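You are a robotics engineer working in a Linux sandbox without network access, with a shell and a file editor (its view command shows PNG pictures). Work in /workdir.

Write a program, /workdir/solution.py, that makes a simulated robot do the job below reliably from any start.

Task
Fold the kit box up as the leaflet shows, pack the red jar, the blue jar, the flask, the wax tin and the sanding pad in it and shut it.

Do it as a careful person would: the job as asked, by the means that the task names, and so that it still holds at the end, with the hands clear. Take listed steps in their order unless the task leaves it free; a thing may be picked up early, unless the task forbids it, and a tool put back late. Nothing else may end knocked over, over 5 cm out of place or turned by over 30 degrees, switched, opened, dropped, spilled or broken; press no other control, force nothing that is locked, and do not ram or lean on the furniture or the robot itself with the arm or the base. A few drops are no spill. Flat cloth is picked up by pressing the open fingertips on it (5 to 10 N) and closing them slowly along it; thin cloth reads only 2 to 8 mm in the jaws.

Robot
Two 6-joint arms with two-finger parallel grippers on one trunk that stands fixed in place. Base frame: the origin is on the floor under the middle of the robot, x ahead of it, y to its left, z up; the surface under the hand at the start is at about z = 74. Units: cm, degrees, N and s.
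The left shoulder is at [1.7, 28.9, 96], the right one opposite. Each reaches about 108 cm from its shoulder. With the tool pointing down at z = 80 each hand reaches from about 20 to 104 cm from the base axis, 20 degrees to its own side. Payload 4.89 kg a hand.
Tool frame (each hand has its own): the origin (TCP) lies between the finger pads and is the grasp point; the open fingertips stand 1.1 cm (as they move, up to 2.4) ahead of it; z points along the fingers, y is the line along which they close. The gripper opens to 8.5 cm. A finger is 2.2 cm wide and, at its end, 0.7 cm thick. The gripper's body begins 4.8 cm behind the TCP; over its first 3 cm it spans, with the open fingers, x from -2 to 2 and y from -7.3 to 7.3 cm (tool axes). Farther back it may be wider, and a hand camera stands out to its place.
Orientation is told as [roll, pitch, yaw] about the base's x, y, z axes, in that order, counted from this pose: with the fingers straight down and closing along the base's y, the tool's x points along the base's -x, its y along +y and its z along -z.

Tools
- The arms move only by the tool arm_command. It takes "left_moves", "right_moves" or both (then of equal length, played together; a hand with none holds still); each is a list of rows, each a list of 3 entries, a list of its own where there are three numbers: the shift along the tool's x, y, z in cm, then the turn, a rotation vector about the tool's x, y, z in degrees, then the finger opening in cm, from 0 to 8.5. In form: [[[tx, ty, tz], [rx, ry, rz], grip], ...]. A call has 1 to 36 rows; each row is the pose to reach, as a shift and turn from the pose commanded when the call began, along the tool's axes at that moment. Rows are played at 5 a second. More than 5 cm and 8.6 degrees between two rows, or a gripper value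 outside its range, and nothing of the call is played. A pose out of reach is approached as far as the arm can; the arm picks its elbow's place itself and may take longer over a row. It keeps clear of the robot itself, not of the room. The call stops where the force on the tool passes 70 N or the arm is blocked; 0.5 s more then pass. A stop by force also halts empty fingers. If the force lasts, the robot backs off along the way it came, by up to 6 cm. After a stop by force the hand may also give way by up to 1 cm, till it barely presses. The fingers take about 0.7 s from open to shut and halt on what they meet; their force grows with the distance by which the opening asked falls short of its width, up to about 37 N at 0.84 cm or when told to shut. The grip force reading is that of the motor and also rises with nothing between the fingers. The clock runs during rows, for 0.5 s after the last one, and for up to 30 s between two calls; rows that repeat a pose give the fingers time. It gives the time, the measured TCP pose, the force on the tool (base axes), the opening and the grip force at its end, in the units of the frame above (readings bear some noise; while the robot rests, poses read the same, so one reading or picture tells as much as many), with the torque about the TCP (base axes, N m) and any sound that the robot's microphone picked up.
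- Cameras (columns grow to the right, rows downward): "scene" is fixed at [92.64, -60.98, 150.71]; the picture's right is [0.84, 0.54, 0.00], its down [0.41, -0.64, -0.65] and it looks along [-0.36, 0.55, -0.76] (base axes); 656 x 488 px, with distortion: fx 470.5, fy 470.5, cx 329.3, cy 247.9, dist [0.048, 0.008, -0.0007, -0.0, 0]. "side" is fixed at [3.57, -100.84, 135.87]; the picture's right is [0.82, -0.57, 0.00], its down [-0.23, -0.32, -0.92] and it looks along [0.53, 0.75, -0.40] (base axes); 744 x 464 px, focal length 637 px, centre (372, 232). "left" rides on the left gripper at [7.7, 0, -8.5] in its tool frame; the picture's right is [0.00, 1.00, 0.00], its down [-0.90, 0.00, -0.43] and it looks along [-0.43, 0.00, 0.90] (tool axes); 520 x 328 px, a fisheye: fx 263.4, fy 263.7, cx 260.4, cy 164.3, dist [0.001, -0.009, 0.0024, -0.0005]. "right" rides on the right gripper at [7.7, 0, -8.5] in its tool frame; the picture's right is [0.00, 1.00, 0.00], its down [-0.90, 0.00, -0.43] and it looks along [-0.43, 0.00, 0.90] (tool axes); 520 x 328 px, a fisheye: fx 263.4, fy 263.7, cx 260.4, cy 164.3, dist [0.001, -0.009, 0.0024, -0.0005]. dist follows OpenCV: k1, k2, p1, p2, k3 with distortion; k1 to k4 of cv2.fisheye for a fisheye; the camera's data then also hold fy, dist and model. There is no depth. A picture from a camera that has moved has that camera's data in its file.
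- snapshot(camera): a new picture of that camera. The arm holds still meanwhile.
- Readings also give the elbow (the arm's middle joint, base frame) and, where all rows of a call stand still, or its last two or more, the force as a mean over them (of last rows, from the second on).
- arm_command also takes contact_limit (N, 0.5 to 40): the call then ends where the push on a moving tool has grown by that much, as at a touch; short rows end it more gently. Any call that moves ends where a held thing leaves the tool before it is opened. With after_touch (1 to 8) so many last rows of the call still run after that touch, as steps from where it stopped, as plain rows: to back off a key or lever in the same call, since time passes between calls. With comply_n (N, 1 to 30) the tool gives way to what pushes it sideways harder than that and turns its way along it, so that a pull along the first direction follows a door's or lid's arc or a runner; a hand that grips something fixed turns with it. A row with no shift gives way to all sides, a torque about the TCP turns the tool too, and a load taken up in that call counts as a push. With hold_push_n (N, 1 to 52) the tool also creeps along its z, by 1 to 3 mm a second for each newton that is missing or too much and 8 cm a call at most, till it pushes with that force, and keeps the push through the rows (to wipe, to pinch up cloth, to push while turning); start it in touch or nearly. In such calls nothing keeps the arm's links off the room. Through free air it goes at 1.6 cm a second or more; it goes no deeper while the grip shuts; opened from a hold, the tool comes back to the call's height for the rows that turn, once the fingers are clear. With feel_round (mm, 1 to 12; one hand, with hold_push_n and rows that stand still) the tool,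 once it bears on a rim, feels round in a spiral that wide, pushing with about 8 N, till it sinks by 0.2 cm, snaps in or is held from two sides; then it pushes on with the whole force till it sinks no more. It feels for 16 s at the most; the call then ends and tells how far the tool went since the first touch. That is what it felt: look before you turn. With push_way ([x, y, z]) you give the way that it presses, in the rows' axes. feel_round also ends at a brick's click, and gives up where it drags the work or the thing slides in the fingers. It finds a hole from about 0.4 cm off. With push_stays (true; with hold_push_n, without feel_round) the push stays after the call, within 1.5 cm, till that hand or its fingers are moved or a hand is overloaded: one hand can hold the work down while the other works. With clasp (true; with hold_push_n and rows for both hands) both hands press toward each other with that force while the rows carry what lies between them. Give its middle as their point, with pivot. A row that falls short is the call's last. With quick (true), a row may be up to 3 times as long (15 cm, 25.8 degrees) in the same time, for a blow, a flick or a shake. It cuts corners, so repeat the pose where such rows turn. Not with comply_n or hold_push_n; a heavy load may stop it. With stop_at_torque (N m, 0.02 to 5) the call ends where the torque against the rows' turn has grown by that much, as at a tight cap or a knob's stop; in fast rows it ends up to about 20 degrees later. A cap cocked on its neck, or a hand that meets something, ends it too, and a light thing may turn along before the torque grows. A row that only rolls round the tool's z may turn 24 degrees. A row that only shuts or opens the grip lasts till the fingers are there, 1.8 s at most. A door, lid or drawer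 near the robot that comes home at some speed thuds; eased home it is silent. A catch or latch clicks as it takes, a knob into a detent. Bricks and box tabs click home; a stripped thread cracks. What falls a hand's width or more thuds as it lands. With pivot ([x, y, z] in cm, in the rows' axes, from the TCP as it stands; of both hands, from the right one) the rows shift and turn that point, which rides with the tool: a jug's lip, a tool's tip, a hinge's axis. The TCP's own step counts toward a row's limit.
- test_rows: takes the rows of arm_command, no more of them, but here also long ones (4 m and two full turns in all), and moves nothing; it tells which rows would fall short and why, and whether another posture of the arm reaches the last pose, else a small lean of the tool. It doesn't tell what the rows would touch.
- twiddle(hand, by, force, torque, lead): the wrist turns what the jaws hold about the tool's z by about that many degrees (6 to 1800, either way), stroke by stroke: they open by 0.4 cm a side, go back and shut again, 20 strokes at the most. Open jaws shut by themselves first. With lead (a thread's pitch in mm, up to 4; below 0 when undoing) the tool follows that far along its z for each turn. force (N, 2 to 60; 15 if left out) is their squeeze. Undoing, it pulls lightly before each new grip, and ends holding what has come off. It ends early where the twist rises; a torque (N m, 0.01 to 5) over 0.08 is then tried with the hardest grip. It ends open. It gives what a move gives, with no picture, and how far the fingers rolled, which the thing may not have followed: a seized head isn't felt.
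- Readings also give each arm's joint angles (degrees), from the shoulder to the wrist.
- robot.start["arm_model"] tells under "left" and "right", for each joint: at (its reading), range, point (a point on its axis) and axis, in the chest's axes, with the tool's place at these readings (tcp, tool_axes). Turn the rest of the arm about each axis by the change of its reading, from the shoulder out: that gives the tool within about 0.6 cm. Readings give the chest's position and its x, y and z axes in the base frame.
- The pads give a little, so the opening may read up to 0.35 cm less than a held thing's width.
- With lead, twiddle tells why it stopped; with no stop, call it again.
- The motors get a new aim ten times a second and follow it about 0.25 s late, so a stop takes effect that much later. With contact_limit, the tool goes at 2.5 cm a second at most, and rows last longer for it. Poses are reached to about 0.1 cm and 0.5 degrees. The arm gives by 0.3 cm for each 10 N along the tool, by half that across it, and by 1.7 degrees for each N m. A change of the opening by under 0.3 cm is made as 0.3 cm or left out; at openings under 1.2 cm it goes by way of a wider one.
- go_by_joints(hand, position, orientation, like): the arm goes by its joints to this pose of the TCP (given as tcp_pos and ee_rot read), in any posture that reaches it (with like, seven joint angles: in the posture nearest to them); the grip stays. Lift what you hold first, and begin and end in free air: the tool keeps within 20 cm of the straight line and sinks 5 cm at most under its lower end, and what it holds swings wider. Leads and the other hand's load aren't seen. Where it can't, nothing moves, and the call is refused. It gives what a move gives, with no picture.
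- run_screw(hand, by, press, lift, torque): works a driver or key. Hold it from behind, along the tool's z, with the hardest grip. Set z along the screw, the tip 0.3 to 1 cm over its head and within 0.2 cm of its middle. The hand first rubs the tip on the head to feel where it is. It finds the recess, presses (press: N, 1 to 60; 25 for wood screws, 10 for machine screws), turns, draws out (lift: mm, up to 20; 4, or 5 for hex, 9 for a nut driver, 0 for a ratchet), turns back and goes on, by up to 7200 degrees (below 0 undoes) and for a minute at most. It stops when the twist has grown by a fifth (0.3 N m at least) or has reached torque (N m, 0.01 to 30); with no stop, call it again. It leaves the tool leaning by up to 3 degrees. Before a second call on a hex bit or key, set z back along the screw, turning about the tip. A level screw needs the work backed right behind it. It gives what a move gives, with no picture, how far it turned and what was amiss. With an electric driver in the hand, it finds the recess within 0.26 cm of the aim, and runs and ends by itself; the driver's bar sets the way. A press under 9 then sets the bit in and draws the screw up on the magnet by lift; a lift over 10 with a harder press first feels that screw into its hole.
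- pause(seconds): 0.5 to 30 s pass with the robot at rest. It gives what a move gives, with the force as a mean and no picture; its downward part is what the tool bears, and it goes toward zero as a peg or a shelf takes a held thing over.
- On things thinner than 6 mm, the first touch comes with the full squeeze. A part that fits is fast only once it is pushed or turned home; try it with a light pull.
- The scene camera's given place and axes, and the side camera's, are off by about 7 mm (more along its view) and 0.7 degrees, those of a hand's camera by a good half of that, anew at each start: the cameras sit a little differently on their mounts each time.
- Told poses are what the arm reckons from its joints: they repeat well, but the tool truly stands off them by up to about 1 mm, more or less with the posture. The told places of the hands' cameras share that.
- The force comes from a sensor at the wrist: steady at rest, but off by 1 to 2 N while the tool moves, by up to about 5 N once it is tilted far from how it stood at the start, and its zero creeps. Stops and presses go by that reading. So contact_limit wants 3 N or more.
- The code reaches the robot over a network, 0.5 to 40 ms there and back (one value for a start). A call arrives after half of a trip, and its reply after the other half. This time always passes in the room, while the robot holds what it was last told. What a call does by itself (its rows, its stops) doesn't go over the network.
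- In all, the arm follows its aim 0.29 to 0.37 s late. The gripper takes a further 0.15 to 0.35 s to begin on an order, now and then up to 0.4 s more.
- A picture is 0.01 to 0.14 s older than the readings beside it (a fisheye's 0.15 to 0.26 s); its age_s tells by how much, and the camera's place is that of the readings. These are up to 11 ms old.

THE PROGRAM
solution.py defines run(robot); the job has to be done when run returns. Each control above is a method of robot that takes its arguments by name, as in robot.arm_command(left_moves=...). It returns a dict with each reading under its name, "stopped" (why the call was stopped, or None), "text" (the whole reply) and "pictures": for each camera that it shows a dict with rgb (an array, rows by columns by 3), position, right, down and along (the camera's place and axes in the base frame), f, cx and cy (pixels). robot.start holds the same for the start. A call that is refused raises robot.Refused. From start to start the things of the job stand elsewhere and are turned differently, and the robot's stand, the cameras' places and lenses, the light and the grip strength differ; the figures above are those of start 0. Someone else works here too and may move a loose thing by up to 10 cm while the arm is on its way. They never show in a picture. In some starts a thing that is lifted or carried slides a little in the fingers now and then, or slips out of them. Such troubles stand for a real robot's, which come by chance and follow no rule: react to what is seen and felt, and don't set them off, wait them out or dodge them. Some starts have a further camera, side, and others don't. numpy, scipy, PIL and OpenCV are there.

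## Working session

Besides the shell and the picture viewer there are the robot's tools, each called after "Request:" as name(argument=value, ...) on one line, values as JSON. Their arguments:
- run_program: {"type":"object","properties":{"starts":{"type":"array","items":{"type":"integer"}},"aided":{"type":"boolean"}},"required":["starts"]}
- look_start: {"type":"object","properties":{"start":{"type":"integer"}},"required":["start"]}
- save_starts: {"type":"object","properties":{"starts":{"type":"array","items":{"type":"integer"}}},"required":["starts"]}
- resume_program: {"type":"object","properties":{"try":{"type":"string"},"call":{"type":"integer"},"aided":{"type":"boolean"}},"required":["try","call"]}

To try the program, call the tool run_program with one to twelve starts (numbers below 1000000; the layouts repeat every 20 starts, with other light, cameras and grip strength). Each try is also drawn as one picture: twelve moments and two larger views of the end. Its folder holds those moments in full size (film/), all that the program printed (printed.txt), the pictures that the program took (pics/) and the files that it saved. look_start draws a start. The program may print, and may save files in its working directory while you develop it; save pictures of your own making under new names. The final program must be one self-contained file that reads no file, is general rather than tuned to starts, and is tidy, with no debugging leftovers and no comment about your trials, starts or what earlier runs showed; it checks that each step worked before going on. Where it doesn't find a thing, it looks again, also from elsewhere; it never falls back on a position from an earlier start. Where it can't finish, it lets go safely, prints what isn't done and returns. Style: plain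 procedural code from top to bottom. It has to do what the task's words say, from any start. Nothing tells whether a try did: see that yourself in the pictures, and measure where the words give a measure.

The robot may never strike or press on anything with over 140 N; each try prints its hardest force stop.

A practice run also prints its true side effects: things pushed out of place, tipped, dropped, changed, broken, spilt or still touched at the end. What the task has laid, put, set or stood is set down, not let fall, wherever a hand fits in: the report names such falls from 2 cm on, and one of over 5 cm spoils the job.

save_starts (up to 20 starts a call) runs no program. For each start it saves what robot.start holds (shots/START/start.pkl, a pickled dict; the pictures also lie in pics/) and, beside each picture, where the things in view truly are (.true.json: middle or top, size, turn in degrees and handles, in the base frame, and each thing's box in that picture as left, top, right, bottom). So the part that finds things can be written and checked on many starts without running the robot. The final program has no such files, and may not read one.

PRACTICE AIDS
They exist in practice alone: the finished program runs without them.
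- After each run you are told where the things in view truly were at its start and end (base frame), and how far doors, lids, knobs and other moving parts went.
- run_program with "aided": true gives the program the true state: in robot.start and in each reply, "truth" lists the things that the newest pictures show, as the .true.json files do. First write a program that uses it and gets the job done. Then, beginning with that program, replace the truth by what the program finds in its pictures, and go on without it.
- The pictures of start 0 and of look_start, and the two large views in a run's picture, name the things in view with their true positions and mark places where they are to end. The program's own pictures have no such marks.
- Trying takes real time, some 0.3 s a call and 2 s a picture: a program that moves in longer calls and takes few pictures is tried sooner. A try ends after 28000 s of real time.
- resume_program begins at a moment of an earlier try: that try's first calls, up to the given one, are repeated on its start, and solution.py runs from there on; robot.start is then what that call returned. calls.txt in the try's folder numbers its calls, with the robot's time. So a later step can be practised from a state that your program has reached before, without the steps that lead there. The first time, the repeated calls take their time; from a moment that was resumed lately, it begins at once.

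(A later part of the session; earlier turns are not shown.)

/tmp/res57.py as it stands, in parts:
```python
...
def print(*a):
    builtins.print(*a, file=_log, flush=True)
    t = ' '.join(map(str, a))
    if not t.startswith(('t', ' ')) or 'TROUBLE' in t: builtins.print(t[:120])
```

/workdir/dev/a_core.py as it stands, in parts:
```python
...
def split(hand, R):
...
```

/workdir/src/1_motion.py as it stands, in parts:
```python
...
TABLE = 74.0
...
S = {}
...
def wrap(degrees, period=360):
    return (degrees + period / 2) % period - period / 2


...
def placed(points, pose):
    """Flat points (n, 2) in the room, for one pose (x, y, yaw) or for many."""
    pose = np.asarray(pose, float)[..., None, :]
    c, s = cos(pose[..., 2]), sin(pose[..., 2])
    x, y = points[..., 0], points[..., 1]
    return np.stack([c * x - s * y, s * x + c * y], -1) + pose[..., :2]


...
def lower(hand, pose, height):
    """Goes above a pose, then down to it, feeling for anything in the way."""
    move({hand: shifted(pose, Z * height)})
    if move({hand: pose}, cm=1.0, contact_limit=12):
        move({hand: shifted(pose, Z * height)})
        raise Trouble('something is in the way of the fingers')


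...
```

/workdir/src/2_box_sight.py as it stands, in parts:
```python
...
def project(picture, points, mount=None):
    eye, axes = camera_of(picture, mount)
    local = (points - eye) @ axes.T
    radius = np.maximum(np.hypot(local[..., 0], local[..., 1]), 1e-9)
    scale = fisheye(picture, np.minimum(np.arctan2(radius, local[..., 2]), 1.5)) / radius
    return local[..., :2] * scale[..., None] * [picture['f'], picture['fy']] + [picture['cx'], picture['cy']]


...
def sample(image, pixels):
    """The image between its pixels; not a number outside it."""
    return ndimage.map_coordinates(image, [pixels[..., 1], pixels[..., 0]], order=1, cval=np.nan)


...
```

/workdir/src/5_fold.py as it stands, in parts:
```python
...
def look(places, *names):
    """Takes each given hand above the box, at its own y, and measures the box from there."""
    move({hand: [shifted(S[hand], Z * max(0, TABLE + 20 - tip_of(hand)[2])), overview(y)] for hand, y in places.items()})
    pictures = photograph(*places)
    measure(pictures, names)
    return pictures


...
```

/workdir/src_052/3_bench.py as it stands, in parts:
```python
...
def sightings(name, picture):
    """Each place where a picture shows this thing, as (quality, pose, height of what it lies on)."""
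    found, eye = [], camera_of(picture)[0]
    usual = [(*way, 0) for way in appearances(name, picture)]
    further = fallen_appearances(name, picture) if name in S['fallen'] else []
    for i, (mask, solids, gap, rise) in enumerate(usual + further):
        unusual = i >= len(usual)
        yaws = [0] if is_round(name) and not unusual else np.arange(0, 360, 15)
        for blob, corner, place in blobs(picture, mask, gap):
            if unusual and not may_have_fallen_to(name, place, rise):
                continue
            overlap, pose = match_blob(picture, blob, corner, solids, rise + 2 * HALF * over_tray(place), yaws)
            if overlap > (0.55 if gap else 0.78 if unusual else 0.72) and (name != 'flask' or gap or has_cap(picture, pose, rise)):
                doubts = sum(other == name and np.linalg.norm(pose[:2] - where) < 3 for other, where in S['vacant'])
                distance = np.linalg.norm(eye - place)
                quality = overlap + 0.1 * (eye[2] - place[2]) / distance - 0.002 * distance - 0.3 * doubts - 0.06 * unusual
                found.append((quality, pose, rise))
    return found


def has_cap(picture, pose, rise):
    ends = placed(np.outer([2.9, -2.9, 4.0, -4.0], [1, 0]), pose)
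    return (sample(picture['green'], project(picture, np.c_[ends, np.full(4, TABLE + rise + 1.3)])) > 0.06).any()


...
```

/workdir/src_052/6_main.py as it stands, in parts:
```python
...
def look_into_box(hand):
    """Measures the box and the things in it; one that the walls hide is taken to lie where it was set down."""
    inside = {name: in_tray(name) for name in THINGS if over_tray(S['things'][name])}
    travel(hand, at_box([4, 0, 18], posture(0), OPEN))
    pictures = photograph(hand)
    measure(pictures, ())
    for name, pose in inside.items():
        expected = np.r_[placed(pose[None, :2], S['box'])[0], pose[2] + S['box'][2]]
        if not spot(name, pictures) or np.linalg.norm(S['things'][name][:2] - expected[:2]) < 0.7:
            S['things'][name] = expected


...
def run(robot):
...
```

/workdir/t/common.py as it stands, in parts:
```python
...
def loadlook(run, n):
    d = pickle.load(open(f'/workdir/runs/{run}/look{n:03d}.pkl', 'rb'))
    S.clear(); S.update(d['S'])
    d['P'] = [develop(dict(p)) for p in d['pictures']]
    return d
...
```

View /tmp/o.png

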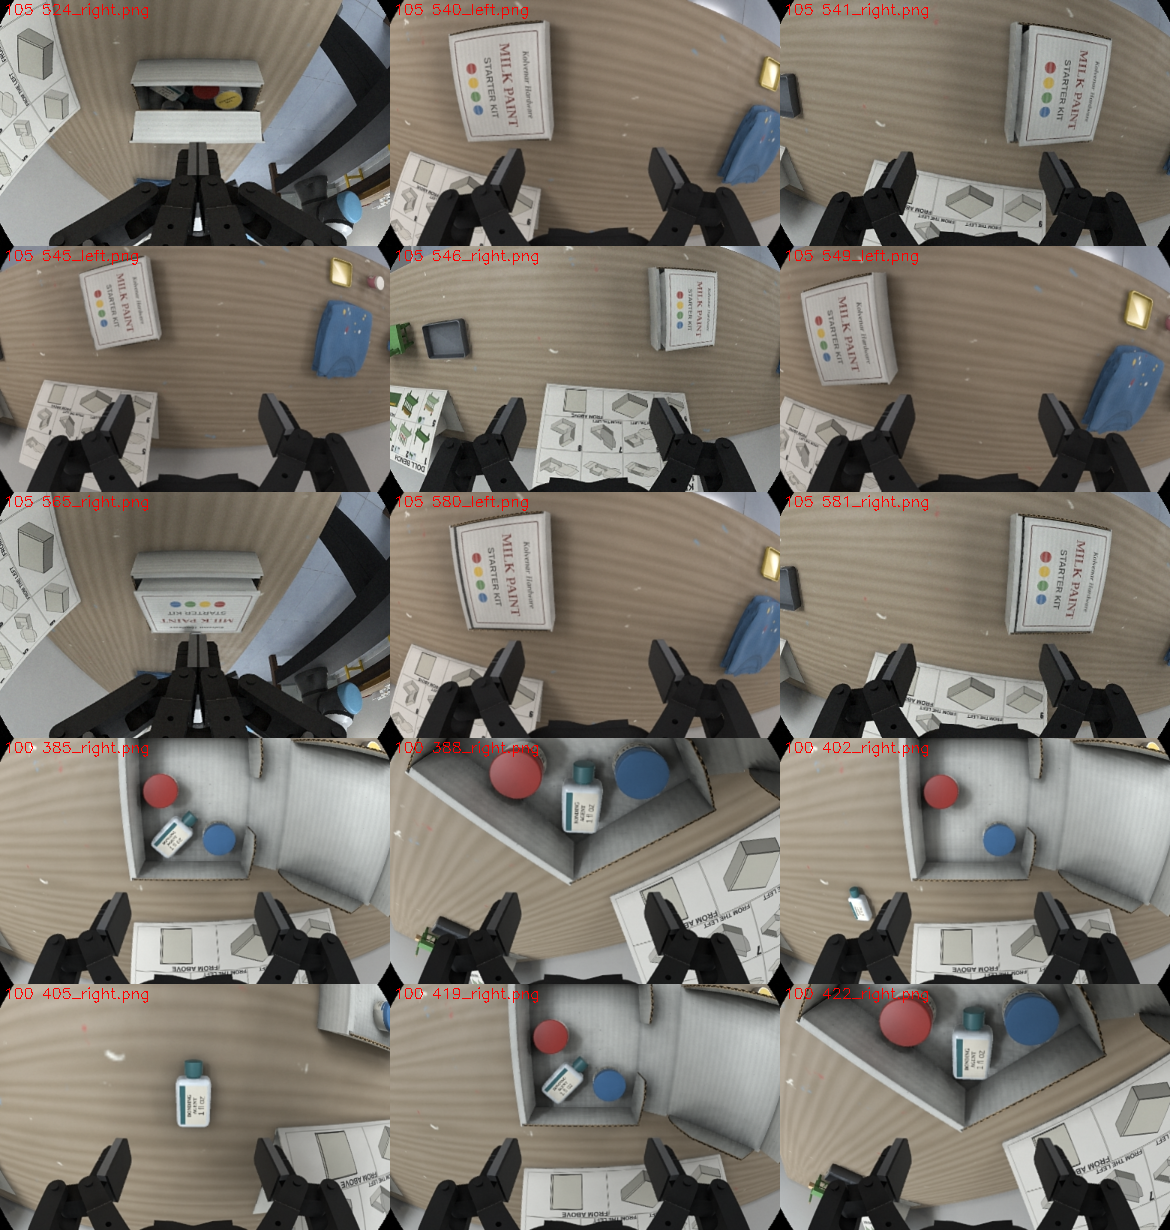

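```bash
cd /workdir && cat > t/t28.py <<'E'
exec(open('/workdir/t/common.py').read())
import re
def old_cap(picture, pose, rise):
    ends = project(picture, np.c_[placed(np.array([[2.9, 0], [-2.9, 0]]), pose), np.full(2, TABLE + 1.3)])
    return (sample(picture['green'], ends) > 0.06).any()
new_cap=has_cap
for f in sorted(glob.glob('/workdir/runs/047_*/log.txt')+glob.glob('/workdir/runs/050_*/log.txt')):
    L=open(f).read().split('\n'); run=f.split('/')[-2]; n=None; looks=[]; on=False
    for l in L:
        m=re.search(r' look(\d+)',l)
        if m: n=int(m.group(1))
        if re.search(r'pack (flask|wax|sand)',l): looks.append(n)
    out=[]
    for n in looks:
        d=loadlook(run,n); S.update(fallen=set(),rise={}); t=d['true']['flask']; c=np.array(t['centre'])*S['flip']
        for has_cap in (old_cap,new_cap):
            s=[x for p in d['P'] for x in sightings('flask',p)]
            if not s: out.append('-'); continue
            q,pose,_=max(s,key=lambda x:x[0])
            out.append(f"{np.linalg.norm(pose[:2]-c[:2]):.1f}/{wrap(pose[2]-t['yaw']*S['flip'][1]):.0f}({q*100:.0f})")
        out.append('|')
    print(run[-2:],f"{wrap(t['yaw']*S['flip'][1]-S['box'][2]):.0f}",*out)
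E
python3 t/t28.py
```

```text
40 135 0.3/-3(67) 0.3/-3(67) | 0.1/0(73) 1.3/-176(76) | 0.0/2(90) 0.0/2(90) |
41 -45 0.5/5(78) 0.5/5(78) | 0.4/5(76) 0.4/5(76) | 0.3/6(80) 0.3/6(80) |
42 136 0.2/-0(78) 0.2/-0(78) | 0.1/1(76) 1.3/-176(76) | 0.1/-0(80) 0.1/-0(80) |
43 -44 - - | 0.5/4(81) 0.5/4(81) | 0.0/0(73) 0.0/0(73) |
44 -45 0.5/2(77) 0.5/2(77) | 0.2/1(69) 0.2/1(69) | 0.4/-0(77) 0.4/-0(77) |
45 136 0.2/-2(67) 1.3/178(77) | 0.0/0(77) 1.4/-177(77) | 0.1/0(90) 0.1/0(90) |
46 -43 0.2/-4(70) 0.2/-4(70) | - - | 0.4/4(81) 0.4/4(81) |
47 137 0.1/3(85) 0.1/3(85) | 0.0/2(78) 0.0/2(78) | 0.2/2(73) 0.2/2(73) |
48 -44 0.2/-2(73) 0.2/-2(73) | 0.1/0(68) 0.1/0(68) | 0.1/-2(73) 0.1/-2(73) |
49 -44 0.3/-3(68) 0.3/-3(68) | 0.4/0(82) 0.4/0(82) | 0.2/4(79) 0.2/4(79) |
50 136 0.4/-1(68) 0.4/-1(68) | 0.1/2(91) 0.1/2(91) | 0.4/4(82) 0.4/4(82) |
51 -44 0.4/4(77) 0.4/4(77) | - - | - - |
64 -44 0.3/-2(70) 0.3/-2(70) | 0.3/-2(66) 0.3/-2(66) | 0.4/-2(69) 0.4/-2(69) |
65 136 0.2/-2(64) 0.2/-2(64) | 0.2/-3(90) 0.2/-3(90) | 0.2/-3(92) 0.2/-3(92) |
66 -44 0.2/-4(71) 0.2/-4(71) | 0.4/6(80) 0.4/6(80) | 0.3/6(80) 0.3/6(80) |
67 -44
68 -44 0.6/4(79) 0.6/4(79) | 0.2/-2(72) 0.2/-2(72) | 0.1/-2(69) 0.1/-2(69) |
69 -45 - - | - - | - - |
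70 -43 0.5/6(77) 0.5/6(77) | 0.2/0(69) 0.2/0(69) | 0.2/-1(70) 0.2/-1(70) |
71 -44 0.3/0(69) 0.3/0(69) | 0.3/-1(66) 0.3/-1(66) | 0.3/4(80) 0.3/4(80) |
```

```bash
cd /workdir && python3 - <<'E'
def sub(path, old, new, n=1):
    s=open(path).read(); assert s.count(old)==n,(old,s.count(old)); open(path,'w').write(s.replace(old,new))
B='src/3_bench.py'; M='src/6_main.py'
sub(B,'''def has_cap(picture, pose, rise):
    ends = placed(np.outer([2.9, -2.9, 4.0, -4.0], [1, 0]), pose)
    return (sample(picture['green'], project(picture, np.c_[ends, np.full(4, TABLE + rise + 1.3)])) > 0.06).any()''',
'''def has_cap(picture, pose, rise, reaches):
    """Whether the flask's cap shows at one of these distances from its middle, at either end."""
    ends = placed(np.outer(np.r_[reaches, np.negative(reaches)], [1, 0]), pose)
    return (sample(picture['green'], project(picture, np.c_[ends, np.full(len(ends), TABLE + rise + 1.3)])) > 0.06).any()''')
sub(B,'''            if overlap > (0.55 if gap else 0.78 if unusual else 0.72) and (name != 'flask' or gap or has_cap(picture, pose, rise)):
                doubts''','''            if overlap < (0.55 if gap else 0.78 if unusual else 0.72):
                continue
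            if name != 'flask' or gap or has_cap(picture, pose, rise, [2.9, 4.0] if unusual else [2.9]):
                doubts''')
sub(M,"expected[:2]) < 0.7:","expected[:2]) < 0.9:")
E
python3 t/t23.py 0 2; sed -n '/^4[5-9][0-9] /p;/^5[0-9][0-9] /p' runs/052_start105/calls.txt | awk '$2>868 && $2<962 {printf "%s:%s:%s ", $1,$2,substr($4,1,3)}'
```

```text
0 67 flask 90 0.5(81) - 0.5(77) 0.5(75) 0.4(70) 0.5(76) 0.5(68) 0.6(75) 1.5s
2 53 flask 90 - 0.3(86) 1.0(82) - 1.1(77) - - 1.1(69) 1.5s
450:878.8:arm 451:881.6:arm 452:882.7:pau 453:882.7:sna 454:886.5:arm 455:887.6:pau 456:887.6:sna 457:887.7:sna 458:890.2:arm 459:891.3:arm 460:893.5:arm 461:895.6:arm 462:897.7:arm 463:900.1:arm 464:902.8:arm 465:907.2:arm 466:909.5:arm 467:911.7:arm 468:913.1:arm 469:916.8:arm 470:917.9:pau 471:917.9:sna 472:920.0:arm 473:923.1:arm 474:925.2:arm 475:926.7:arm 476:928.3:arm 477:929.8:arm 478:931.4:arm 479:933.0:arm 480:935.0:arm 481:938.5:pau 482:941.0:arm 483:944.5:pau 484:948.4:arm 485:949.5:pau 486:949.5:sna 487:949.5:sna 488:951.3:arm 489:952.6:arm 490:953.7:pau 491:953.7:sna 492:953.7:sna 493:957.7:arm 494:958.8:pau 495:958.8:sna 496:958.9:sna 
```

```bash
cd /workdir && ls && cat build.sh && wc -l src/*.py && cat src/6_main.py
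```

```text
__pycache__
build.sh
dev
log.txt
mk.sh
pics
runs
shots
solution.py
src
src_040
src_047
src_052
start0
t
#!/bin/bash
# ./build.sh            -> clean solution.py (trace lines dropped)
# ./build.sh 'OVERRIDE=1;VERBOSE=0' [state.pkl]  -> with the debug overlay (full log in log.txt); with a state file: for resume_program
cd /workdir
if [ -n "$1" ]; then
  cat src/*.py > solution.py
  printf "\n\nOVERRIDE=0; VERBOSE=0; STOP_AT=''; INHAND=0; RESUME=None\n$1\n" >> solution.py
  if [ -n "$2" ]; then python3 - "$2" >> solution.py <<'P'
import sys,base64,zlib,os,re
f=sys.argv[1]; w=os.path.basename(f).split('_'); t=float(w[-1][:-4])
what={'sides':'raise the sides','lid':'fold','box':w[1],'wall':'build' if w[1]=='build' else 'raise the back'}[w[2]]
print(f"RESUME=[{what!r},{base64.b64encode(zlib.compress(open(f,'rb').read()))!r}]")
for l in open(os.path.dirname(f)+'/calls.txt'):
    m=re.search(r'([\d.]+) s',l)
    if m and abs(float(m.group(1))-t)<0.7: sys.stderr.write(l[:100]+'\n')
P
  fi
  cat dev/overlay.py >> solution.py
else
  cat src/*.py | grep -v '^ *trace(' > solution.py
fi
python3 -m py_compile solution.py
  265 src/1_motion.py
  275 src/2_box_sight.py
  261 src/3_bench.py
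  390 src/4_handling.py
  437 src/5_fold.py
  236 src/6_main.py
 1864 total
# ---------------------------------------------------------------- packing

def room_in_tray(points, low, high):
    """How far flat points of the box frame lie inside these bounds."""
    return np.minimum(points - low, high - points).min(-1)


def in_tray(name):
    """A thing's pose in the box frame."""
    pose = S['things'][name]
    return np.r_[seen_from(pose[None, :2], S['box'])[0], pose[2] - S['box'][2]]


def is_packed(name):
    """Whether a thing was set down on the base and lies clear of where the wings and the flap come down."""
    return name in S['packed'] and room_in_tray(placed(footprint(name), in_tray(name)), [-8.85, -6.85], [8.85, 7.7]).min() > 0


def packing_place(name):
    """The place nearest to the planned one that leaves room round the thing and round the fingers."""
    planned, half = np.array(THINGS[name][5], float), THINGS[name][1] / 2
    fine = np.meshgrid(np.arange(-1, 1.1, 0.125), np.arange(-1, 1.1, 0.125), np.arange(-12, 13, 4))
    coarse = np.meshgrid(np.arange(-7, 7.1, 0.4), np.arange(-4.6, 5.5, 0.4), np.arange(-90, 90, 10))
    places = np.vstack([planned + np.reshape(fine, (3, -1)).T, np.reshape(coarse, (3, -1)).T])
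    rim = placed(footprint(name), places)
    fingers = placed(np.array([(x, side * (half + y)) for x in (-1.1, 0, 1.1) for y in (0.4, 1.5) for side in (-1, 1)]), places)
    knuckle = half + np.interp(THINGS[name][4], [0.6, 1.1], [3.2, 2.8])
    knuckles = placed(np.array([(x, side * knuckle) for x in (-1.4, 1.4) for side in (-1, 1)]), places)
    past_walls = np.maximum(room_in_tray(knuckles, [-9.5, -7.3], [9.5, 7.65]), room_in_tray(knuckles, [-3.65, 0], [3.65, 11.3]))
    room = np.minimum(room_in_tray(rim, [-8.75, -6.6], [8.75, 7.4]).min(1), past_walls.min(1))
    cost = 0.15 * np.linalg.norm(places[:, :2] - planned[:2], axis=1) + 0.004 * np.abs(wrap(places[:, 2] - planned[2], 180))
    for other in THINGS:
        if other != name and over_tray(S['things'][other]):
            room = np.minimum(room, beyond_thing(other, in_tray(other), np.hstack([rim, fingers])).min(1))
        elif other != name:
            cost += 0.5 * np.maximum(0, 0.3 - beyond_thing(other, THINGS[other][5], rim).min(1))
    best = places[np.argmin(cost + 4 * np.maximum(0, 0.35 - room))]
    return np.r_[in_room([*best[:2], 0])[:2], best[2] + S['box'][2]]


def look_into_box(hand):
    """Measures the box and the things in it; one that the walls hide is taken to lie where it was set down."""
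    inside = {name: in_tray(name) for name in THINGS if over_tray(S['things'][name])}
    travel(hand, at_box([4, 0, 18], posture(0), OPEN))
    pictures = photograph(hand)
    measure(pictures, ())
    for name, pose in inside.items():
        expected = np.r_[placed(pose[None, :2], S['box'])[0], pose[2] + S['box'][2]]
        if not spot(name, pictures) or np.linalg.norm(S['things'][name][:2] - expected[:2]) < 0.9:
            S['things'][name] = expected


def pack(name):
    """A thing that had to be taken with an awkward grip is first put down in the open."""
    for _ in range(5):
        hand = pick(name)
        if S['held'][hand]['plain'] and set_down(hand, packing_place(name), 2 * HALF, 7.5, 1.3):
            S['packed'].add(name)
        elif hand in S['held']:
            put_aside(hand, S['box'])
        look_into_box(hand)
        if is_packed(name):
            return
    raise Trouble(f'the {name} does not go into the box')


def pack_all():
    for name in [*THINGS, *THINGS]:
        if not is_packed(name):
            pack(name)
    if not all(is_packed(name) for name in THINGS):
        raise Trouble('the things do not all lie in the box')


# ---------------------------------------------------------------- shutting

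def lid_point(wall, lid, along):
    """A point on the outside of the lid."""
    slope = wall + lid
    bend = np.array([0, 8.16 + 5.49 * cos(wall), HALF + 5.49 * sin(wall)])
    return bend + along * np.array([0, cos(slope), sin(slope)]) + HALF * np.array([0, sin(slope), -cos(slope)])


def behind_lid(wall, lid, along):
    """The hand leaning far back, with its upper finger on the outside of the lid and as open as the bench allows."""
    axes, point = posture(0, 50, Y), np.maximum(lid_point(wall, lid, along), [0, 0, 1.9])
    gap = min(1.3 * (point[2] - 1.9), 7.0)
    return at_box(point + axes[:, 1] * (gap / 2 + 0.7 * (wall + lid < 130)), axes, gap)


def cupping(lid, along, low, clear=0.0):
    """The open hand over the box's rear corner: one finger on the lid, the other behind the back wall."""
    upper, lower_one = lid_point(90, lid, along), np.array([0, 8.31 + clear, low])
    axes = posture(0, np.degrees(np.arctan2(upper[2] - lower_one[2], lower_one[1] - upper[1])), Y)
    return at_box((upper + lower_one) / 2, axes, np.linalg.norm(lower_one - upper))


def shoehorn(y, z):
    """The shut fingers with their flat side toward the flap."""
    return at_box([0, y - 1.1, z], posture(90, 10, -Y))


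def bring_lid_over():
    """With the front wall held down, the lid is pushed up and over till its wings have entered the box."""
    axes = posture(0, 60, -Y)
    rim = at_box(np.array([-3, -7.95, 6.4]) - 1.5 * axes[:, 1], axes, 3.0)
    move({FRONT_HAND: shifted(rim, box_way([0, -3, 9]))})
    lower(FRONT_HAND, rim, 4)
    press(FRONT_HAND, 18)
    wall, lid = S['fold']['back wall'], S['fold']['lid']
    start = behind_lid(wall - 12, min(lid, 10), 18)
    move({LID_HAND: shifted(start, Z * (TABLE + 24 - start[0][2]))})
    lower(LID_HAND, start, 5)
    path = [behind_lid(angle, 0, np.interp(angle, [50, 70, 90], [13, 12, 8])) for angle in np.linspace(wall - 7, 90, 7)]
    move({LID_HAND: path}, cm=2)
    move({LID_HAND: [behind_lid(90, angle, along) for angle, along in ((10, 7), (20, 6.3), (30, 6), (40, 5.6))]}, cm=1)
    move({LID_HAND: [cupping(angle, 5.4, 3.6, clear) for angle, clear in ((50, 0.4), (57, 0.1), (62, 0))]}, cm=0.7)
    let_off(FRONT_HAND, [0, -4, 2.5])
    S['fold'].update({'back wall': 90, 'lid': 57})


def lid_is_down(pictures):
    """Whether the lid lies level with the walls: its angle is the one at which its print looks the same to both cameras."""
    face, fits = SPREAD[SPREAD[:, 0] == PANELS.index('lid')] * [1, 1, 1, 0], []
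    for angle in np.arange(70, 100, 0.5):
        points = on_panels(panel_frames(S['box'], {**S['fold'], 'back wall': 88, 'lid': angle}), face)
        views = [np.nan_to_num(sample(picture['grey'], project(picture, points)), nan=1.0) for picture in pictures]
        fits.append((np.corrcoef(views)[0, 1], angle))
    likeness, angle = max(fits)
    trace(f'lid {angle} {likeness:.2f}')
    return likeness > 0.6 and angle >= 90


def shut_lid():
    bring_lid_over()
    first = S['box']
    closing = [cupping(angle, 5.8, 3.4) for angle in (68, 73, 78, 83)]
    last = [cupping(angle, 6.5, 3.2) for angle in (88, 93)]
    move({FRONT_HAND: [at_box([0, -16, 12], posture(0, 30, -Y)), at_box([0, -15, 20], posture(90, 30, -Y))]})
    measure(photograph(FRONT_HAND), ['lid'])
    if np.linalg.norm(S['box'][:2] - first[:2]) > 2.5 or S['fold']['lid'] < 45:
        raise Trouble('the lid did not come over')
    move({FRONT_HAND: [shoehorn(-14, 10), shoehorn(-9.9, 9.5)]})
    move({FRONT_HAND: [shoehorn(y, z) for y, z in ((-8.9, 9.1), (-7.9, 8.2), (-7.1, 7.2), (-6.6, 6.3))]}, cm=0.5)
    press(FRONT_HAND, 10)
    for pose in closing:
        move({LID_HAND: pose}, cm=0.7)
        if np.linalg.norm(force(LID_HAND)) > 28:
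            raise Trouble('the lid jams')
    let_off(FRONT_HAND, [0, -5, 5])
    move({LID_HAND: last}, cm=0.7)
    rest(3)
    move({LID_HAND: shifted(S[LID_HAND], box_way([0, 3, 8]))}, cm=1)
    S['fold'].update({'back wall': 88, 'lid': 92, 'flap': 87})
    rest(3)
    if not lid_is_down(look({LID_HAND: 14, FRONT_HAND: -14})):
        raise Trouble('the lid does not stay shut')


# ---------------------------------------------------------------- the job

def let_go():
    """Sets down whatever is held and draws both hands back."""
    for hand in HANDS:
        try:
            if hand in S['held']:
                put_aside(hand, S['box'])
        except Trouble:
            if hand in S['held']:
                move({hand: shifted(S[hand], Z * (TABLE - tip_of(hand)[2]))}, cm=0.5, contact_limit=5)
                open_and_rise(hand, 1.8)
        try:
            if tip_of(hand)[2] < TABLE + 22:
                if 0.1 < reading(hand, 'finger_gap') < 2:
                    move({hand: [with_gap(S[hand], 3.5)] * 3})
                move({hand: shifted(S[hand], -7 * S[hand][1][:, 2])}, cm=1.5)
                lift(hand, 24)
        except Trouble:
            lift(hand, 24)


def look_afresh(names):
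    """Finds the box and the things again from high up."""
    S['vacant'] = []
    for number in (0, 1, 3):
        pictures = survey_view(number)
        try:
            measure(pictures, names)
            break
        except Trouble:
            if not any(map(is_loose, HINGES)) and find_blank(pictures):
                break
    for name in THINGS:
        spot(name, pictures)


def carry_out(what, step, stations, names):
    """Does one step; after a mishap it lets go, looks at everything again and has another try."""
    for attempt in range(4):
        try:
            if attempt:
                look_afresh(names)
            if step in (raise_sides, build_front, raise_back, fold_lid_edges):
                make_room()
            if stations:
                look(dict(zip(HANDS, stations)), *(names if attempt else ()))
            return step()
        except Trouble as trouble:
            print(f'Trying to {what}: {trouble}.')
            let_go()
    raise Trouble(f'could not {what}')


def run(robot):
    S.update(robot=robot, reply=robot.start, flip=np.ones(3), mount={hand: np.zeros(6) for hand in HANDS}, wood={},
             fold=dict.fromkeys(HINGES, 0.0), clicks=0, locked={},
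             things={}, rise={}, vacant=[], held={}, fallen=set(), packed=set())
    S['lies on'] = 'base'
    take_poses()
    sides, front_ears, back_ears, wings = ([end + part for end in END.values()] for part in ('side', 'front ear', 'back ear', 'wing'))
    steps = [('raise the sides', raise_sides, (22, -12), sides + back_ears),
             ('build the front wall', build_front, (14, -18), ['front wall'] + front_ears),
             ('raise the back wall', raise_back, (28, -2), ['lid', 'back wall']),
             ('fold the edges of the lid', fold_lid_edges, (28, -2), ['back wall', *wings, 'flap']),
             ('pack the box', pack_all, (24, -14), ['back wall']),
             ('shut the box', shut_lid, (24, -14), ['back wall', 'lid'])]
    try:
        survey()
        while steps:
            carry_out(*steps[0])
            steps.pop(0)
        for hand in HANDS:
            stand_by(hand)
        print('The box is folded, packed and shut.')
    except Trouble as trouble:
        print(f'Giving up: {trouble}. Still to do: ' + ', '.join(step[0] for step in steps) + '.')
```

```bash
cd /workdir && cat src/1_motion.py && ls runs | tail -12 && sed -n 465,500p runs/052_start105/calls.txt | cut -c1-200
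```

```text
"""Folds the kit box, packs five things in it and shuts it.

Lengths are in cm and angles in degrees. The box frame has its origin under the middle of the base, y toward
the lid and z up. The program works with the lid on the robot's left; where the blank lies the other way round,
all readings and commands are mirrored, so that LID_HAND is always the hand on the lid's side.
"""
import re

import cv2
import numpy as np
from scipy import ndimage
from scipy.spatial.transform import Rotation

X, Y, Z = np.eye(3)
DOWN = np.diag([-1.0, 1.0, -1.0])
TABLE = 74.0
LID_HAND, FRONT_HAND = HANDS = 'left', 'right'
SIDE = {LID_HAND: 1, FRONT_HAND: -1}
OPEN = 8.5
REACH = 90.0
STIFFNESS = 23.0

# What is known at the moment:
#   robot, reply, flip, left, right   the robot, its last readings, the mirroring and each hand's commanded pose
#   mount, wood                       for each hand's camera: how it sits, and the bench's colour in it
#   edge, room, heights               the bench's front edge, and maps of the distance to obstacles and of their height
#   box, fold, lies on                the box's pose (x, y, yaw), the angle of each fold, the panel that is on the bench
#   clicks, locked                    the tabs heard to click home, and the folds that they hold
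#   things, rise, held, packed        each thing's pose and the height of what it lies on; those in a hand and in the box
#   fallen, vacant, blocked           things that slipped, places where one was sought in vain, grips that met something
S = {}


class Trouble(Exception):
    """A step did not go as it should."""


# ---------------------------------------------------------------- geometry

def sin(degrees):
    return np.sin(np.radians(degrees))


def cos(degrees):
    return np.cos(np.radians(degrees))


def wrap(degrees, period=360):
    return (degrees + period / 2) % period - period / 2


def turn(axis, degrees):
    return Rotation.from_rotvec(np.radians(degrees) * np.asarray(axis, float)).as_matrix()


def placed(points, pose):
    """Flat points (n, 2) in the room, for one pose (x, y, yaw) or for many."""
    pose = np.asarray(pose, float)[..., None, :]
    c, s = cos(pose[..., 2]), sin(pose[..., 2])
    x, y = points[..., 0], points[..., 1]
    return np.stack([c * x - s * y, s * x + c * y], -1) + pose[..., :2]


def seen_from(points, pose):
    """The reverse of placed."""
    pose = np.asarray(pose, float)
    return placed(points - pose[..., None, :2], pose * [0, 0, -1])


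def in_room(points, box=None):
    x, y, yaw = S['box'] if box is None else box
    return np.asarray(points, float) @ turn(Z, yaw).T + [x, y, TABLE]


def in_box(points):
    return (np.asarray(points, float) - in_room([0, 0, 0])) @ turn(Z, S['box'][2])


def box_way(direction):
    return turn(Z, S['box'][2]) @ np.asarray(direction, float)


def posture(yaw, lean=0.0, toward=Y):
    """Tool axes: fingers down and turned by yaw, then the hand leant toward a side."""
    return turn(np.cross(Z, toward), lean) @ turn(Z, yaw) @ DOWN


def tip_length(gap):
    return float(np.interp(gap, [0, 2, 3, 4, 5, 6, 7, 8.5], [2.4, 2.38, 2.32, 2.22, 2.07, 1.87, 1.62, 1.1]))


def at(point, axes, gap=0.0):
    """The hand pose (TCP, axes, opening) that has the middle of the fingertips at a point of the room."""
    return np.asarray(point, float) - axes[:, 2] * tip_length(gap), axes, gap


def at_box(point, axes, gap=0.0):
    return at(in_room(point), turn(Z, S['box'][2]) @ axes, gap)


def shifted(pose, by):
    return pose[0] + by, pose[1], pose[2]


def with_gap(pose, gap):
    """The same fingertip place with another opening."""
    return at(pose[0] + pose[1][:, 2] * tip_length(pose[2]), pose[1], gap)


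def stretch(hand, wrist):
    """How far the wrist (..., 3) is from the arm's root."""
    return np.linalg.norm(wrist - [6, 42 * SIDE[hand], 96], axis=-1)


def wrist_of(pose):
    return pose[0] - 24.2 * pose[1][:, 2]


# ---------------------------------------------------------------- readings and moves

def real(hand):
    return hand if S['flip'][1] > 0 else HANDS[1 - HANDS.index(hand)]


def reading(hand, name):
    return S['reply'][real(hand) + '_' + name]


def force(hand):
    return np.array(reading(hand, 'ft_force')) * S['flip']


def measured(hand):
    axes = Rotation.from_euler('xyz', reading(hand, 'ee_rot'), degrees=True).as_matrix() @ DOWN
    return np.array(reading(hand, 'tcp_pos')) * S['flip'], axes * np.outer(S['flip'], S['flip'])


def tip_of(hand):
    place, axes = measured(hand)
    return place + axes[:, 2] * tip_length(reading(hand, 'finger_gap'))


def take_poses():
    for hand in HANDS:
        S[hand] = (*measured(hand), float(np.clip(reading(hand, 'finger_gap'), 0, OPEN)))


def note(reply):
    S['reply'] = reply
    S['clicks'] += sum(line.count('click') for line in reply['text'].split('\n') if line.startswith('heard'))


def rest(seconds):
    note(S['robot'].pause(seconds=seconds))


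def lean_and_yaw(hand, axes):
    """Tool axes as a lean (rotation vector) and a yaw that is counted within the wrist's range."""
    across = np.cross(Z, -axes[:, 2])
    size = np.linalg.norm(across)
    lean = across / max(size, 1e-9) * np.arctan2(size, -axes[2, 2])
    flat = Rotation.from_rotvec(-lean).as_matrix() @ axes @ DOWN
    middle = -40 * SIDE[hand]
    return lean, wrap(np.degrees(np.arctan2(flat[1, 0], flat[0, 0])) - middle) + middle


def between(hand, a, b, share):
    (lean_a, yaw_a), (lean_b, yaw_b) = lean_and_yaw(hand, a[1]), lean_and_yaw(hand, b[1])
    axes = Rotation.from_rotvec(lean_a + (lean_b - lean_a) * share).as_matrix() @ posture(yaw_a + (yaw_b - yaw_a) * share)
    return a[0] + (b[0] - a[0]) * share, axes, a[2] + (b[2] - a[2]) * share


def rows_needed(hand, a, b, cm, deg):
    (lean_a, yaw_a), (lean_b, yaw_b) = lean_and_yaw(hand, a[1]), lean_and_yaw(hand, b[1])
    angle = np.degrees(np.linalg.norm(lean_b - lean_a)) + abs(yaw_b - yaw_a)
    return max(1, int(np.ceil(max(np.linalg.norm(b[0] - a[0]) / cm, angle / deg) - 1e-6)))


def cut_into_rows(paths, cm, deg):
    rows = {hand: [S[hand]] for hand in paths}
    for i in range(max(len(path) for path in paths.values())):
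        legs = {hand: (rows[hand][-1], path[min(i, len(path) - 1)]) for hand, path in paths.items()}
        count = max(rows_needed(hand, *leg, cm, deg) for hand, leg in legs.items())
        for hand, leg in legs.items():
            rows[hand] += [between(hand, *leg, (j + 1) / count) for j in range(count)]
    return {hand: path[1:] for hand, path in rows.items()}


def play(rows, options):
    """One arm_command; afterwards S[hand] is the pose from which the next rows count."""
    flip, call = S['flip'], dict(options)
    for hand, path in rows.items():
        place, axes, _ = S[hand]
        call[real(hand) + '_moves'] = [
            [(axes.T @ (p - place) * flip).tolist(),
             (np.degrees(Rotation.from_matrix(axes.T @ a).as_rotvec()) * flip * flip[1]).tolist(),
             float(np.clip(gap, 0, OPEN))] for p, a, gap in path]
        if 'hold_push_n' in options:
            call['push_way'] = (axes.T @ -Z * flip).tolist()
    try:
        note(S['robot'].arm_command(**call))
    except S['robot'].Refused as refusal:
        raise Trouble(f'a move was refused: {refusal}')
    stopped = S['reply']['stopped']
    for hand, path in rows.items():
        S[hand] = path[-1]
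        place, axes = measured(hand)
        astray = np.linalg.norm(place - S[hand][0]) > 0.13 or np.linalg.norm(axes - S[hand][1]) > 0.025
        free = np.linalg.norm(force(hand)) < 3.5
        if stopped or 'hold_push_n' in options or (free and astray):
            gap = float(np.clip(reading(hand, 'finger_gap'), 0, OPEN)) if stopped and hand not in S['held'] else S[hand][2]
            S[hand] = place - (0 if free else 0.03) * force(hand), axes, gap
    return stopped


def move(paths, cm=4.5, deg=8.3, **options):
    """Takes each hand through its poses. Tells whether a touch, or the loss of a held thing, ended the move."""
    paths = {hand: path if isinstance(path, list) else [path] for hand, path in paths.items()}
    for _ in range(30):
        rows = cut_into_rows(paths, cm, deg)
        stopped = play({hand: path[:36] for hand, path in rows.items()}, options)
        done = 36
        if stopped and 'left the tool' in stopped:
            if any(hand in S['held'] for hand in paths):
                return True
            row = re.search(r'row (\d+)', stopped)
            done = int(row.group(1)) - 1 if row else 0
        elif stopped and 'contact_limit' in options and 'changed' in stopped:
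            return True
        elif stopped:
            raise Trouble('the arm met something: ' + stopped)
        paths = {hand: path[done:] for hand, path in rows.items()}
        if not any(paths.values()):
            return False
    raise Trouble('a move did not come to its end')


def lower(hand, pose, height):
    """Goes above a pose, then down to it, feeling for anything in the way."""
    move({hand: shifted(pose, Z * height)})
    if move({hand: pose}, cm=1.0, contact_limit=12):
        move({hand: shifted(pose, Z * height)})
        raise Trouble('something is in the way of the fingers')


def press(hand, newtons, aside=np.zeros(3)):
    """Presses down and goes on doing so till the hand is moved."""
    move({hand: [shifted(S[hand], aside)] * 7}, hold_push_n=newtons, push_stays=True)
    trace('press', hand)
    if force(hand)[2] < 0.5 * newtons:
        raise Trouble('the fingers found nothing to press on')


def let_off(hand, away):
    """Ends a press straight upward, so that the card is not dragged along, and then goes away."""
    move({hand: [shifted(S[hand], 1.1 * Z)] * 3 + [shifted(S[hand], box_way(away))]})


def lift(hand, height):
    """Raises the fingertips to at least this height over the table."""
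    rise = TABLE + height - tip_of(hand)[2]
    if rise > 0:
        move({hand: shifted(S[hand], Z * (rise + 0.03 * max(force(hand)[2], 0)))})


050_start71
051_start67
052_start100
052_start101
052_start102
052_start103
052_start104
052_start105
052_start106
052_start107
052_start108
052_start109
465 907.2 s arm_command
466 909.5 s arm_command
467 911.7 s arm_command
468 913.1 s arm_command
469 916.8 s arm_command
470 917.9 s pause
471 917.9 s snapshot
472 920.0 s arm_command
473 923.1 s arm_command
474 925.2 s arm_command
475 926.7 s arm_command
476 928.3 s arm_command
477 929.8 s arm_command
478 931.4 s arm_command
479 933.0 s arm_command
480 935.0 s arm_command
481 938.5 s pause
482 941.0 s arm_command
483 944.5 s pause
484 948.4 s arm_command
485 949.5 s pause
486 949.5 s snapshot
487 949.5 s snapshot
488 951.3 s arm_command
489 952.6 s arm_command
490 953.7 s pause
491 953.7 s snapshot
492 953.7 s snapshot
493 957.7 s arm_command
494 958.8 s pause
495 958.8 s snapshot
496 958.9 s snapshot
497 963.3 s arm_command
498 964.4 s arm_command
499 966.6 s arm_command
500 969.5 s arm_command
```

```bash
cd /workdir && cp solution.py /tmp/solution_052.py && cat > solution.py <<'E'
import numpy as np, json
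from PIL import Image
def show(r, tag):
    print(tag, r['time'], 'L', r['left_tcp_pos'], r['left_ee_rot'], r['left_ft_force'], r['left_finger_gap'], 'R', r['right_tcp_pos'], r['right_ee_rot'], r['right_ft_force'], r['right_finger_gap'])
    for t in r.get('truth', []):
        s = json.dumps(t)
        if 'box' in s.lower()[:60] or 'lid' in s.lower()[:60]:
            print('   ', s[:700])
def run(robot):
    show(robot.start, 'start')
    for c in ('scene', 'left', 'right'):
        r = robot.snapshot(camera=c)
        show(r, c)
E
```

```text
(no output)
```

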